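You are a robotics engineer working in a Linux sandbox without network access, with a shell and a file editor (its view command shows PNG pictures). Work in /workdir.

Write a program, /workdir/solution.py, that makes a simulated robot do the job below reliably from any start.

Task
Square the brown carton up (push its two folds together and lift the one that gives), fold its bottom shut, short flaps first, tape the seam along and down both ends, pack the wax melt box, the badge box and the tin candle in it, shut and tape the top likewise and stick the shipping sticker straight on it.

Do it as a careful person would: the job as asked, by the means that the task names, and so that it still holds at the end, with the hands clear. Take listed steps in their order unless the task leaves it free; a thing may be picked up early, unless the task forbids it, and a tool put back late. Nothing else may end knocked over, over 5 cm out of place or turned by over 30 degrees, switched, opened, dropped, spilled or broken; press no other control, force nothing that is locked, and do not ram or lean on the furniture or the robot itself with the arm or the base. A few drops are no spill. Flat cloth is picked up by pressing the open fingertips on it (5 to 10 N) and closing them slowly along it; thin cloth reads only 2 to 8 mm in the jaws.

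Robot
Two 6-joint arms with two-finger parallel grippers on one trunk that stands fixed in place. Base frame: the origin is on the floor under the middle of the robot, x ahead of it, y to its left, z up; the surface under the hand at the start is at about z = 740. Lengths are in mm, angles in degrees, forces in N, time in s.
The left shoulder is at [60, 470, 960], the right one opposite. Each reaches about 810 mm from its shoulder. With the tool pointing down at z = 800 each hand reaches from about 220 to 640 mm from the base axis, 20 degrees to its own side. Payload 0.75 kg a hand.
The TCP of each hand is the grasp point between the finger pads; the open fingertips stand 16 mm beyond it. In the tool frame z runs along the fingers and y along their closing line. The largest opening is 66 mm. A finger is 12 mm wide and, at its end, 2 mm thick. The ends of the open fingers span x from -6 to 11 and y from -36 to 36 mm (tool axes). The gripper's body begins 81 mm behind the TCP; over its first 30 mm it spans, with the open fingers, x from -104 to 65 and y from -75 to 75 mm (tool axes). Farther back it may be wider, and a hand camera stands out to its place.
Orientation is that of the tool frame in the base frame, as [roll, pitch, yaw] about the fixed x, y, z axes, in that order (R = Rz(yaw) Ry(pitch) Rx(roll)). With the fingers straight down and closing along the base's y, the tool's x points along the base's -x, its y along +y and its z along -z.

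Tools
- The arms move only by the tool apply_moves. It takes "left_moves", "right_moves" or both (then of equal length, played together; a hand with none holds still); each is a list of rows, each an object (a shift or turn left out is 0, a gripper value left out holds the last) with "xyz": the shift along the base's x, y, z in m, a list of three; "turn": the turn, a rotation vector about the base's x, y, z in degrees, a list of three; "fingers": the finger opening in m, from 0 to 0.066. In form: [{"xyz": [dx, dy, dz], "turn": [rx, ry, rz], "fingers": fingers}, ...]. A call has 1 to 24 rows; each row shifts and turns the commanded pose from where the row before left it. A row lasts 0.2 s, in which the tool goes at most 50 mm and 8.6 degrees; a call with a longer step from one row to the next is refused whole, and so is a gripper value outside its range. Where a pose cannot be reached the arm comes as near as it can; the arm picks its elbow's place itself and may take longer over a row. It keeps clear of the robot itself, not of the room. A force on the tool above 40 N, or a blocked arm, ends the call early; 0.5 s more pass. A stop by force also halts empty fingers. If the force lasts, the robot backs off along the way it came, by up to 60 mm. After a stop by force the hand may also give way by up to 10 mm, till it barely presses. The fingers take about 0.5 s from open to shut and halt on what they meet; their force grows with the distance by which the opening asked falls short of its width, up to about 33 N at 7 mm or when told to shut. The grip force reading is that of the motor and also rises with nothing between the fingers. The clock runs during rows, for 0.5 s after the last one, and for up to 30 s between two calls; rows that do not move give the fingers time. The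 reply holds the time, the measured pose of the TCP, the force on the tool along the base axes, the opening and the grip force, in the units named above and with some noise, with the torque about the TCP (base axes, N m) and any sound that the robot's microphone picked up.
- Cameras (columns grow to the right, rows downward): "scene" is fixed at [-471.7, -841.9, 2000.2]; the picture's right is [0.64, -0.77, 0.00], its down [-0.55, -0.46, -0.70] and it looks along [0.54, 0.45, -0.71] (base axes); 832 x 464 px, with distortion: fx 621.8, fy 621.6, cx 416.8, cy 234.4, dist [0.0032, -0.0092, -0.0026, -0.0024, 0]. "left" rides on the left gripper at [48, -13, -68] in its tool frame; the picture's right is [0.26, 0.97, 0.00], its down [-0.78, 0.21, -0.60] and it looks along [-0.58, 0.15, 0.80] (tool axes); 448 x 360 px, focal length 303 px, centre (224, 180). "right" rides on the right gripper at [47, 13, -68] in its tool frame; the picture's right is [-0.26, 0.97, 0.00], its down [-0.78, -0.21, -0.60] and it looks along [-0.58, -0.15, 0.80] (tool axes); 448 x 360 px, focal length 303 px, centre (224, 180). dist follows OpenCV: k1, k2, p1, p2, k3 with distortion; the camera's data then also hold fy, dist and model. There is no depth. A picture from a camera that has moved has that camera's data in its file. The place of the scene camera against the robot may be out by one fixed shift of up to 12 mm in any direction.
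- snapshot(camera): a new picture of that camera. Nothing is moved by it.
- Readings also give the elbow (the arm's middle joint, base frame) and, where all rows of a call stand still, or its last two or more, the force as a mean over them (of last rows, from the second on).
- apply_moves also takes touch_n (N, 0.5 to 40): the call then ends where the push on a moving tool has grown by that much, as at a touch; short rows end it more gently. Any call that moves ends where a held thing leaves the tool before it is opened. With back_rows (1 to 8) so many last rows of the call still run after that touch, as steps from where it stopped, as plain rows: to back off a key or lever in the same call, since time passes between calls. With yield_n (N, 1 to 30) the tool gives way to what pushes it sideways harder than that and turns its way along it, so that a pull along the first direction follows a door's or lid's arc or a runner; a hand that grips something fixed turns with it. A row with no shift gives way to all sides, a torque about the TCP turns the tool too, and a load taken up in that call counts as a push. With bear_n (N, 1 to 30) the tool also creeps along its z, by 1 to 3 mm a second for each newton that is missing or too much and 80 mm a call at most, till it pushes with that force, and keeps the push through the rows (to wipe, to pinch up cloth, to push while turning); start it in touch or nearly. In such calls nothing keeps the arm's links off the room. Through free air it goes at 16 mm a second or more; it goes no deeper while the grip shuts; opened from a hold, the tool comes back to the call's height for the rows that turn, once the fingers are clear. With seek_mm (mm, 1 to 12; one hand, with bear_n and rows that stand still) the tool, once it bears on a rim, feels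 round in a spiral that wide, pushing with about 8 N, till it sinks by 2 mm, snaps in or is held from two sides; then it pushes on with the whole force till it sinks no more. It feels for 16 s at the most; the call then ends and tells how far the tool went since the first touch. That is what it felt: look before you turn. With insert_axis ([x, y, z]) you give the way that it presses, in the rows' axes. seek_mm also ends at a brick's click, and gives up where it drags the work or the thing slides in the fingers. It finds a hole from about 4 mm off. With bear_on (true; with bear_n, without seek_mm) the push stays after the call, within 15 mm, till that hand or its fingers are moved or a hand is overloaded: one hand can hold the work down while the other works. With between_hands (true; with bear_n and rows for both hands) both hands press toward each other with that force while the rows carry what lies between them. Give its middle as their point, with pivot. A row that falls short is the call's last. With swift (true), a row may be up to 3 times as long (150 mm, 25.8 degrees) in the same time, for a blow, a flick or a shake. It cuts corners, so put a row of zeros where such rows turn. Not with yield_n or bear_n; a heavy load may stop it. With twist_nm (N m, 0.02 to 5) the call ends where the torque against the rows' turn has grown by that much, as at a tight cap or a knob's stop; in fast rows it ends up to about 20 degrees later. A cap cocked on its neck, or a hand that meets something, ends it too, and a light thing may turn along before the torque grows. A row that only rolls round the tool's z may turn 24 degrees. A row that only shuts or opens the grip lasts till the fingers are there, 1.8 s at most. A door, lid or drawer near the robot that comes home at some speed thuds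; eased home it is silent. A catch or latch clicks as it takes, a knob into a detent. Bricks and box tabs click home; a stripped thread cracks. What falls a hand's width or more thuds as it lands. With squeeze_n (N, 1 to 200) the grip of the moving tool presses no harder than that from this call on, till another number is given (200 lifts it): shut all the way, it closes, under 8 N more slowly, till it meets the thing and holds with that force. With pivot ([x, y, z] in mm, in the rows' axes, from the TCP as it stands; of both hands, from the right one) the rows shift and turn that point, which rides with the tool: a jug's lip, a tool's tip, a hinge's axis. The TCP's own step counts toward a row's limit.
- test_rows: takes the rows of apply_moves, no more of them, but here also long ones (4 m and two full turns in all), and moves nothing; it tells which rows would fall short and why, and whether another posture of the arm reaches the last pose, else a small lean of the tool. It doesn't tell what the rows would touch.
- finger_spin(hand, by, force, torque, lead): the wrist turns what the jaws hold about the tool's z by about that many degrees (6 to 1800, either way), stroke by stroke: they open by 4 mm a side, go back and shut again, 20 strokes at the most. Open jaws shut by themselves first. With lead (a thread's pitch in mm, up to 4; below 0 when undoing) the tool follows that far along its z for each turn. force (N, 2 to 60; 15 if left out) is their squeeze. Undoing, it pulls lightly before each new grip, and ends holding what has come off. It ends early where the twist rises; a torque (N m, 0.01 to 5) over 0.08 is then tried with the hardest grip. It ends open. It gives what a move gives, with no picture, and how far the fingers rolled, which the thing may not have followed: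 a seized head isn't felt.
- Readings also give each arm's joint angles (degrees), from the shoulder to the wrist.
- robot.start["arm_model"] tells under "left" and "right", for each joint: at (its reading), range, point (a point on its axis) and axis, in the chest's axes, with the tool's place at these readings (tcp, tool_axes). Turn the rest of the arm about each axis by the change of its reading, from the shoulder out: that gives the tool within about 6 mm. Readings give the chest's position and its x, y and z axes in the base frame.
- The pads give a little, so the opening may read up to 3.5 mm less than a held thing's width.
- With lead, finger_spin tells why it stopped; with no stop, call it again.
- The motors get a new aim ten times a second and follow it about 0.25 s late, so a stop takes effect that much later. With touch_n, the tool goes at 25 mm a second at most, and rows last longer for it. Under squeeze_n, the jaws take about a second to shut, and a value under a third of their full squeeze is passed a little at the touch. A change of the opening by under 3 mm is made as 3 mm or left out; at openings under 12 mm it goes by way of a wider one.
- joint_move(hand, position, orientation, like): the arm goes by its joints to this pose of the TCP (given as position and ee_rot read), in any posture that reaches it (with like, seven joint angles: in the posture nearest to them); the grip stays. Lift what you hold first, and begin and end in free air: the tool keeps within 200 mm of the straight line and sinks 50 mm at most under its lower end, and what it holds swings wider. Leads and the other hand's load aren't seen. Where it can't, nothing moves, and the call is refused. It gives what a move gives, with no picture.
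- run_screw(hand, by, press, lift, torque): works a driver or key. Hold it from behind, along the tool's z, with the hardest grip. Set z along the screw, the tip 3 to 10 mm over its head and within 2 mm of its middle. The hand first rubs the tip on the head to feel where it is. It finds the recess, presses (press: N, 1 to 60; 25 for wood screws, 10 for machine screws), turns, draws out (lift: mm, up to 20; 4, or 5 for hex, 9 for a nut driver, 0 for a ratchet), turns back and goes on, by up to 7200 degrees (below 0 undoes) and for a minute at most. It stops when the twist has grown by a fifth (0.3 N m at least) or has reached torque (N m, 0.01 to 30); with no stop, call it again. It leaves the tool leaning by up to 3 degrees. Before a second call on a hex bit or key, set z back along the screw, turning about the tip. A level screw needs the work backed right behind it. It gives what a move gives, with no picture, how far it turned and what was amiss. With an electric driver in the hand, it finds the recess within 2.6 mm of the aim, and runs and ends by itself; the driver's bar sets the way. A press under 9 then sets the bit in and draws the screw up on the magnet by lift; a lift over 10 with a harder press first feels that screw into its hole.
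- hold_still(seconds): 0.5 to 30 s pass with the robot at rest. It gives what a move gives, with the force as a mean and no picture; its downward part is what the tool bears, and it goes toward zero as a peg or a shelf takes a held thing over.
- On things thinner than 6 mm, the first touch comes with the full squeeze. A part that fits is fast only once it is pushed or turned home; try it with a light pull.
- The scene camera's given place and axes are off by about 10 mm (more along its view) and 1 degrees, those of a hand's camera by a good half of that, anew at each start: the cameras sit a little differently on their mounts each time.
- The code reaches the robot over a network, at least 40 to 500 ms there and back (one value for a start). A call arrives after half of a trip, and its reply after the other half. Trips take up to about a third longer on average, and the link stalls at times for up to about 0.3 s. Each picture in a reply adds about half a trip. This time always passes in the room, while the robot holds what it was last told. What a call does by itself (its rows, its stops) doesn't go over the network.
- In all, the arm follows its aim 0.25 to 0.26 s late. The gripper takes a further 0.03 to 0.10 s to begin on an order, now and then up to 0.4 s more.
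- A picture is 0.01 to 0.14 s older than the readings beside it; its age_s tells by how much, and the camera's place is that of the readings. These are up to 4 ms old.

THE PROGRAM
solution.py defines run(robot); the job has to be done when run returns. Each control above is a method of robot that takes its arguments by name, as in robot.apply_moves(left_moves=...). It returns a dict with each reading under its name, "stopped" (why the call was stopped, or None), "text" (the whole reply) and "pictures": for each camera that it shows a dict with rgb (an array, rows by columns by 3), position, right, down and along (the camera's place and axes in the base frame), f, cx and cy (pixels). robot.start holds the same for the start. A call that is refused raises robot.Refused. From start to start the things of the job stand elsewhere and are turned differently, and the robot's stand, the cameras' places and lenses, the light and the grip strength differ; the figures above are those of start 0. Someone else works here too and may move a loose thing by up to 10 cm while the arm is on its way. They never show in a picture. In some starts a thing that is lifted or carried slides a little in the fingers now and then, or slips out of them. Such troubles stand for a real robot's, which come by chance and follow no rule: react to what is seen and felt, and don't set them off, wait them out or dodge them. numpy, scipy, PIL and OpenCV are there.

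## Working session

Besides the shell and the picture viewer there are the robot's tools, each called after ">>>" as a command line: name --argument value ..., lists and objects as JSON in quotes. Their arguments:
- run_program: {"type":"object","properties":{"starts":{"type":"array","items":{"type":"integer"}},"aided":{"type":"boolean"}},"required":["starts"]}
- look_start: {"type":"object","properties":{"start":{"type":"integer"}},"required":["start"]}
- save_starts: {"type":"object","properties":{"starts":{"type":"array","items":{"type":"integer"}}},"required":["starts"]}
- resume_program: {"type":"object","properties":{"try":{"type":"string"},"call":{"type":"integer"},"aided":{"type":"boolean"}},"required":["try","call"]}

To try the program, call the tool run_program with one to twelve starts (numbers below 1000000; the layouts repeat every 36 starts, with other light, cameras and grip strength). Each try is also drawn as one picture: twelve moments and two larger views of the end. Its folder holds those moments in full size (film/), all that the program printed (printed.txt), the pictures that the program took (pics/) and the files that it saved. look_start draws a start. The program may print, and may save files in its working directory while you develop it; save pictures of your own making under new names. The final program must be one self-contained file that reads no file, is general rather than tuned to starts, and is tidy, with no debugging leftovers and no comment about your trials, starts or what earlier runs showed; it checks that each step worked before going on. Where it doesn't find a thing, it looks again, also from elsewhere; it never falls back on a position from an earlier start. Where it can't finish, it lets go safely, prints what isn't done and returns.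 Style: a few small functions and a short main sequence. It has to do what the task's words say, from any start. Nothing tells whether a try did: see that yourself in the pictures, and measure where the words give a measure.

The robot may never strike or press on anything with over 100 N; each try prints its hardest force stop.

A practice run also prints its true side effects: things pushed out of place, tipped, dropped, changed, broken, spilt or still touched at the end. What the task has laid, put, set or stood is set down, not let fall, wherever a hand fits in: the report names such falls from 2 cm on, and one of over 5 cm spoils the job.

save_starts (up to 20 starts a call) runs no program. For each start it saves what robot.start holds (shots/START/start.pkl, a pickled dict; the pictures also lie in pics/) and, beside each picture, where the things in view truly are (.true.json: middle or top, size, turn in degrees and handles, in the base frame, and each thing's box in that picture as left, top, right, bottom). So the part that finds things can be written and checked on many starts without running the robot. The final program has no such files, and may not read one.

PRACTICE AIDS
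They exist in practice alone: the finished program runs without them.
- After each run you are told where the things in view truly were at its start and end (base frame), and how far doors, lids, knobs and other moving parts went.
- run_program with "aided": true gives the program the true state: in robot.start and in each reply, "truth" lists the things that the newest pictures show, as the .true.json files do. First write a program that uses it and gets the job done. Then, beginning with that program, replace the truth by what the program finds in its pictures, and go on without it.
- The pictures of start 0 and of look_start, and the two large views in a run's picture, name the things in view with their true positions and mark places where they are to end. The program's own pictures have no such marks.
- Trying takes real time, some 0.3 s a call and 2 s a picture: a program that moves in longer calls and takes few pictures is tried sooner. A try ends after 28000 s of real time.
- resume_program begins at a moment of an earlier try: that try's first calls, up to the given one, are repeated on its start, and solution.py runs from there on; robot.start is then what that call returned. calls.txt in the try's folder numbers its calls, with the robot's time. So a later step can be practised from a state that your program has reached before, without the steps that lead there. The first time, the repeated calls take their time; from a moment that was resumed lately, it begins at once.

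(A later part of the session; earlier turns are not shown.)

View /workdir/view/a.png

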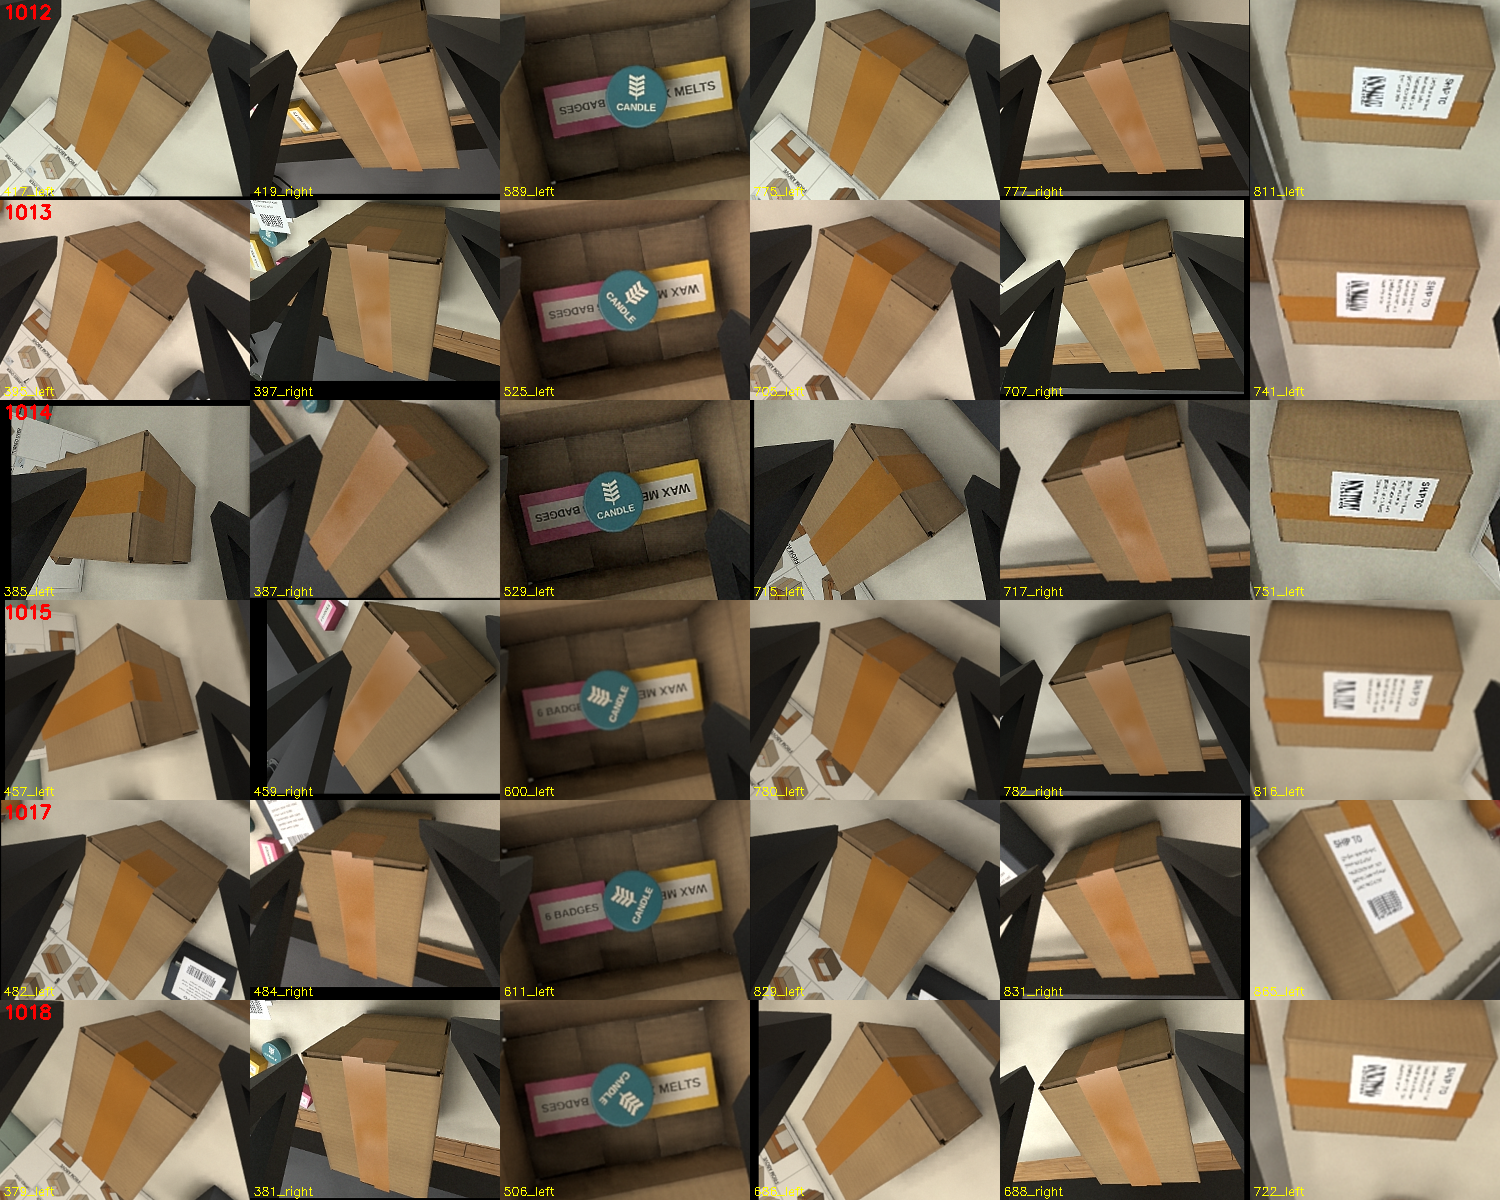

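```bash
cd /workdir && python3 tools/proof.py 103 1019 1020 1021 1022 1023 && cp view/a.png view/b.png; cat tools/pics.py | head -20; ls runs/103_start1016/pics | grep scene | tr '\n' ' '; grep -c . runs/103_start1016/calls.txt; grep -iE 'thud|left the|fell|slip' runs/103_start10*/calls.txt | head
```

```text
import sys,glob,os,cv2,numpy as np
# usage: pics.py RUNDIR cols W cams lo hi [stride]   (picture numbers in pics/)
run=sorted(glob.glob(f'/workdir/runs/{sys.argv[1]}*'))[0]; cols=int(sys.argv[2]); W=int(sys.argv[3]); cams=sys.argv[4]; lo,hi=int(sys.argv[5]),int(sys.argv[6]); st=int(sys.argv[7]) if len(sys.argv)>7 else 1
num=lambda f:int(os.path.basename(f).split('_')[0])
fs=sorted(glob.glob(run+'/pics/*.png'),key=num); sel=[f for f in fs if lo<=num(f)<=hi and os.path.basename(f).split('_')[1][0] in cams][::st]
ims=[]
for f in sel:
    i=cv2.imread(f); h=int(W*(0.56 if cams=='s' else 0.8)); k=min(W/i.shape[1],h/i.shape[0])
    i=cv2.resize(i,None,fx=k,fy=k,interpolation=cv2.INTER_AREA if k<1 else cv2.INTER_CUBIC)
    o=np.zeros((h,W,3),np.uint8); o[:min(h,i.shape[0]),:min(W,i.shape[1])]=i[:h,:W]
    cv2.putText(o,os.path.basename(f)[:-4],(3,14),0,0.5,(0,255,255),1); ims.append(o)
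while len(ims)%cols: ims.append(ims[0]*0)
cv2.imwrite('/workdir/view/a.png',np.vstack([np.hstack(ims[i:i+cols]) for i in range(0,len(ims),cols)])); print(len(sel))
000_scene.json 000_scene.png 001_scene.json 001_scene.png 048_scene.json 048_scene.png 052_scene.json 052_scene.png 056_scene.json 056_scene.png 068_scene.json 068_scene.png 071_scene.json 071_scene.png 078_scene.json 078_scene.png 094_scene.json 094_scene.png 097_scene.json 097_scene.png 101_scene.json 101_scene.png 115_scene.json 115_scene.png 118_scene.json 118_scene.png 122_scene.json 122_scene.png 136_scene.json 136_scene.png 139_scene.json 139_scene.png 157_scene.json 157_scene.png 161_scene.json 161_scene.png 217_scene.json 217_scene.png 220_scene.json 220_scene.png 235_scene.json 235_scene.png 238_scene.json 238_scene.png 250_scene.json 250_scene.png 254_scene.json 254_scene.png 283_scene.json 283_scene.png 287_scene.json 287_scene.png 309_scene.json 309_scene.png 312_scene.json 312_scene.png 324_scene.json 324_scene.png 327_scene.json 327_scene.png 339_scene.json 339_scene.png 342_scene.json 342_scene.png 354_scene.json 354_scene.png 357_scene.json 357_scene.png 369_scene.json 369_scene.png 372_scene.json 372_scene.png 388_scene.json 388_scene.png 392_scene.json 392_scene.png 420_scene.json 420_scene.png 423_scene.json 423_scene.png 435_scene.json 435_scene.png 439_scene.json 439_scene.png 461_scene.json 461_scene.png 464_scene.json 464_scene.png 476_scene.json 476_scene.png 479_scene.json 479_scene.png 491_scene.json 491_scene.png 494_scene.json 494_scene.png 506_scene.json 506_scene.png 509_scene.json 509_scene.png 521_scene.json 521_scene.png 524_scene.json 524_scene.png 540_scene.json 540_scene.png 543_scene.json 543_scene.png 555_scene.json 555_scene.png 558_scene.json 558_scene.png 570_scene.json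 570_scene.png 573_scene.json 573_scene.png 585_scene.json 585_scene.png 588_scene.json 588_scene.png 600_scene.json 600_scene.png 603_scene.json 603_scene.png 583
```

View /workdir/view/b.png

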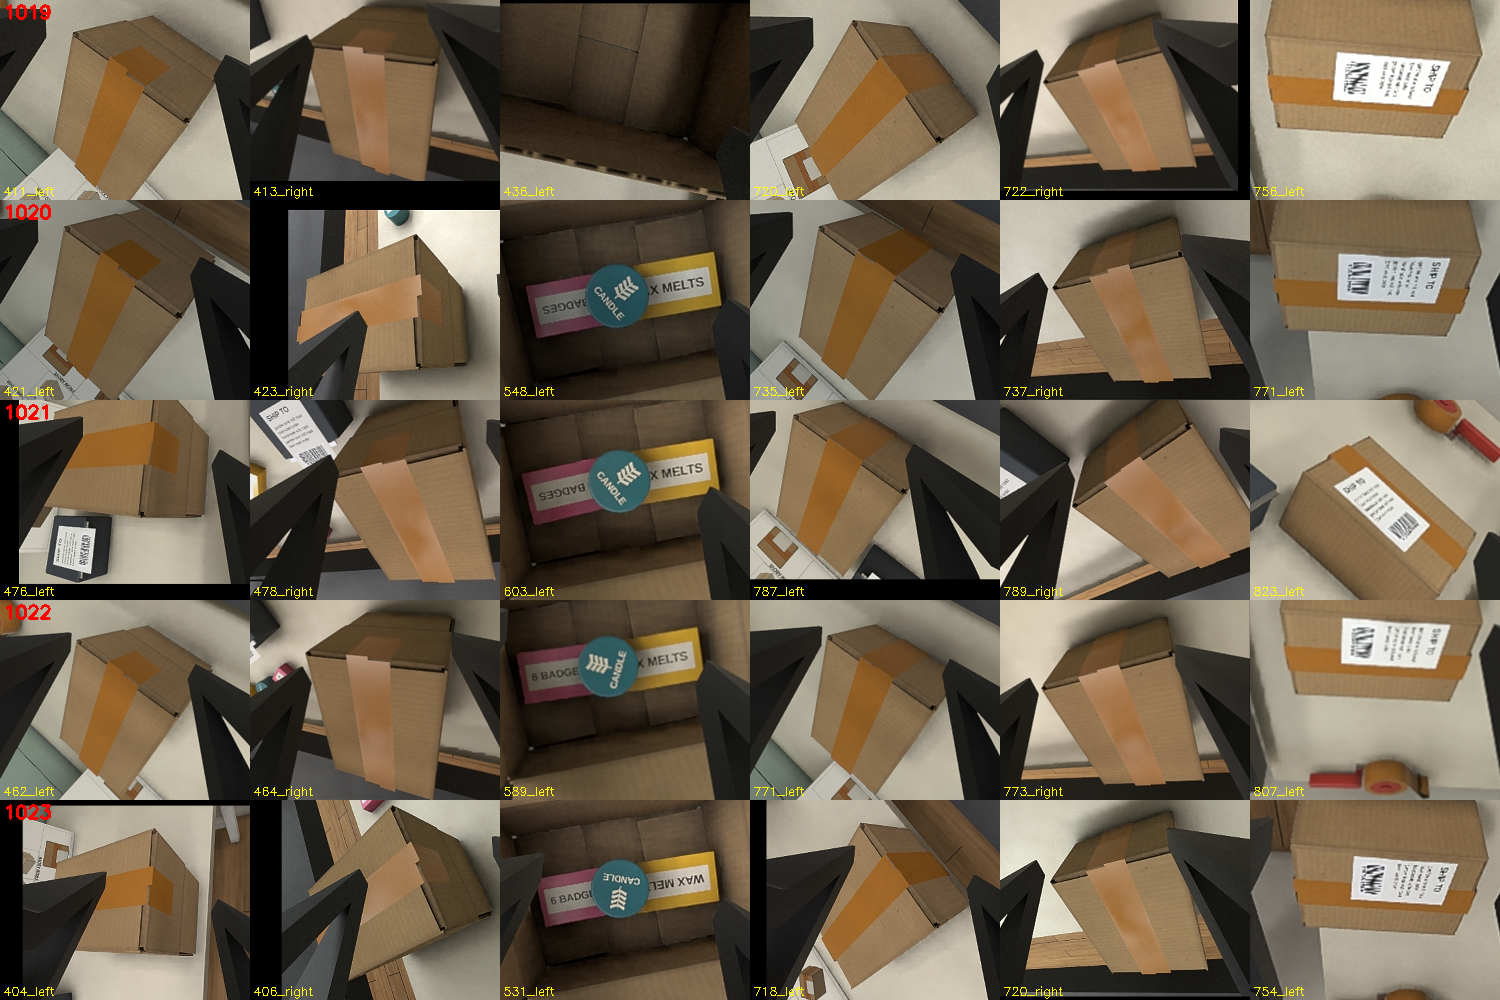

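```bash
cd /workdir && python3 tools/pics.py 103_start1016 4 416 s 157 440
```

```text
26
```

View /workdir/view/a.png

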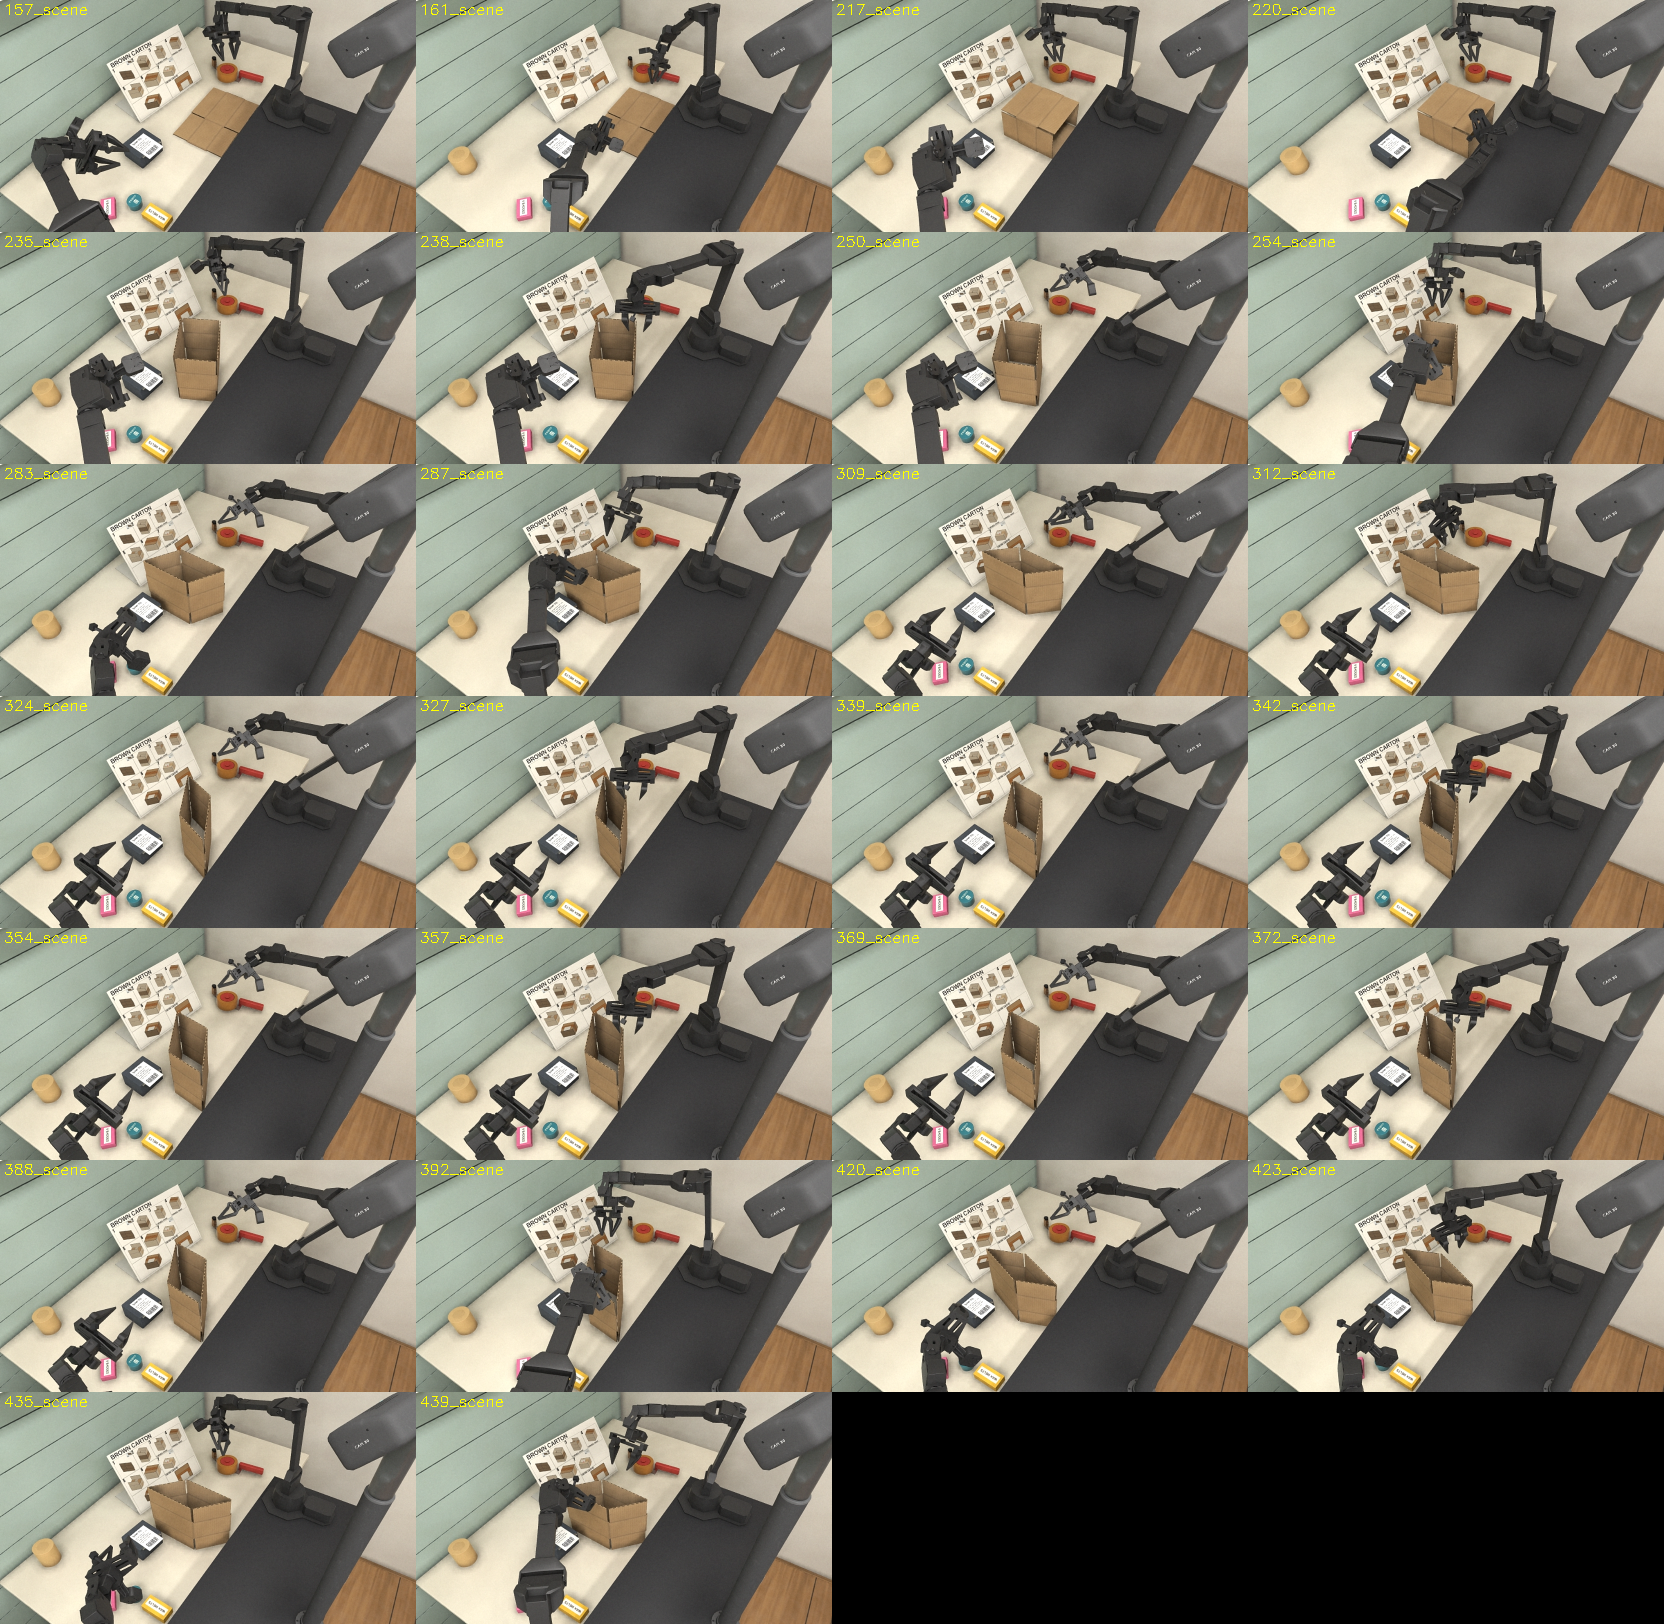

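```bash
cd /workdir && sed -n 222,275p runs/103_start1016/calls.txt | awk '{printf "%s | ", $0} NR%4==0{print ""}' | cut -c1-260; ls runs/103_start1016/film; python3 tools/pics.py 103_start1016 3 560 lrs 246 284
```

```text
222 338.6 s joint_move | 223 338.6 s snapshot | 224 338.8 s snapshot | 225 343.0 s joint_move | 
226 344.5 s joint_move | 227 346.3 s apply_moves | 228 346.4 s snapshot | 229 346.6 s snapshot | 
230 346.8 s snapshot | 231 349.2 s apply_moves | 232 350.4 s apply_moves | 233 351.7 s apply_moves | 
234 352.7 s apply_moves | 235 353.7 s apply_moves | 236 354.7 s apply_moves | 237 355.7 s apply_moves | 
238 356.8 s apply_moves | 239 357.8 s apply_moves | 240 358.9 s apply_moves | 241 359.7 s apply_moves | 
242 360.6 s apply_moves | 243 361.4 s apply_moves | 244 362.3 s apply_moves | 245 363.1 s apply_moves | 
246 364.1 s apply_moves | 247 364.9 s apply_moves | 248 380.5 s hold_still | 249 385.3 s apply_moves | 
250 387.9 s apply_moves | 251 389.7 s joint_move | 252 389.8 s snapshot | 253 391.4 s joint_move | 
254 391.5 s snapshot | 255 391.7 s snapshot | 256 397.2 s joint_move | 257 398.7 s joint_move | 
258 401.0 s apply_moves | 259 401.1 s snapshot | 260 401.3 s snapshot | 261 401.4 s snapshot | 
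262 403.9 s apply_moves | 263 405.3 s apply_moves | 264 406.3 s apply_moves | 265 407.3 s apply_moves | 
266 408.4 s apply_moves | 267 409.5 s apply_moves | 268 410.5 s apply_moves | 269 411.9 s apply_moves | 
270 412.9 s apply_moves | 271 413.9 s apply_moves | 272 414.7 s apply_moves | 273 430.3 s hold_still | 
274 434.8 s apply_moves | 275 437.6 s apply_moves | 
00_0s.png
01_87s.png
02_181s.png
03_339s.png
04_446s.png
05_526s.png
06_662s.png
07_703s.png
08_742s.png
09_785s.png
10_823s.png
11_862s.png
9
```

```bash
cd /workdir && cmp solution.py solution_103.py && echo same && ls view | head
```

```text
same
a.png
b.png
cal.pkl
```

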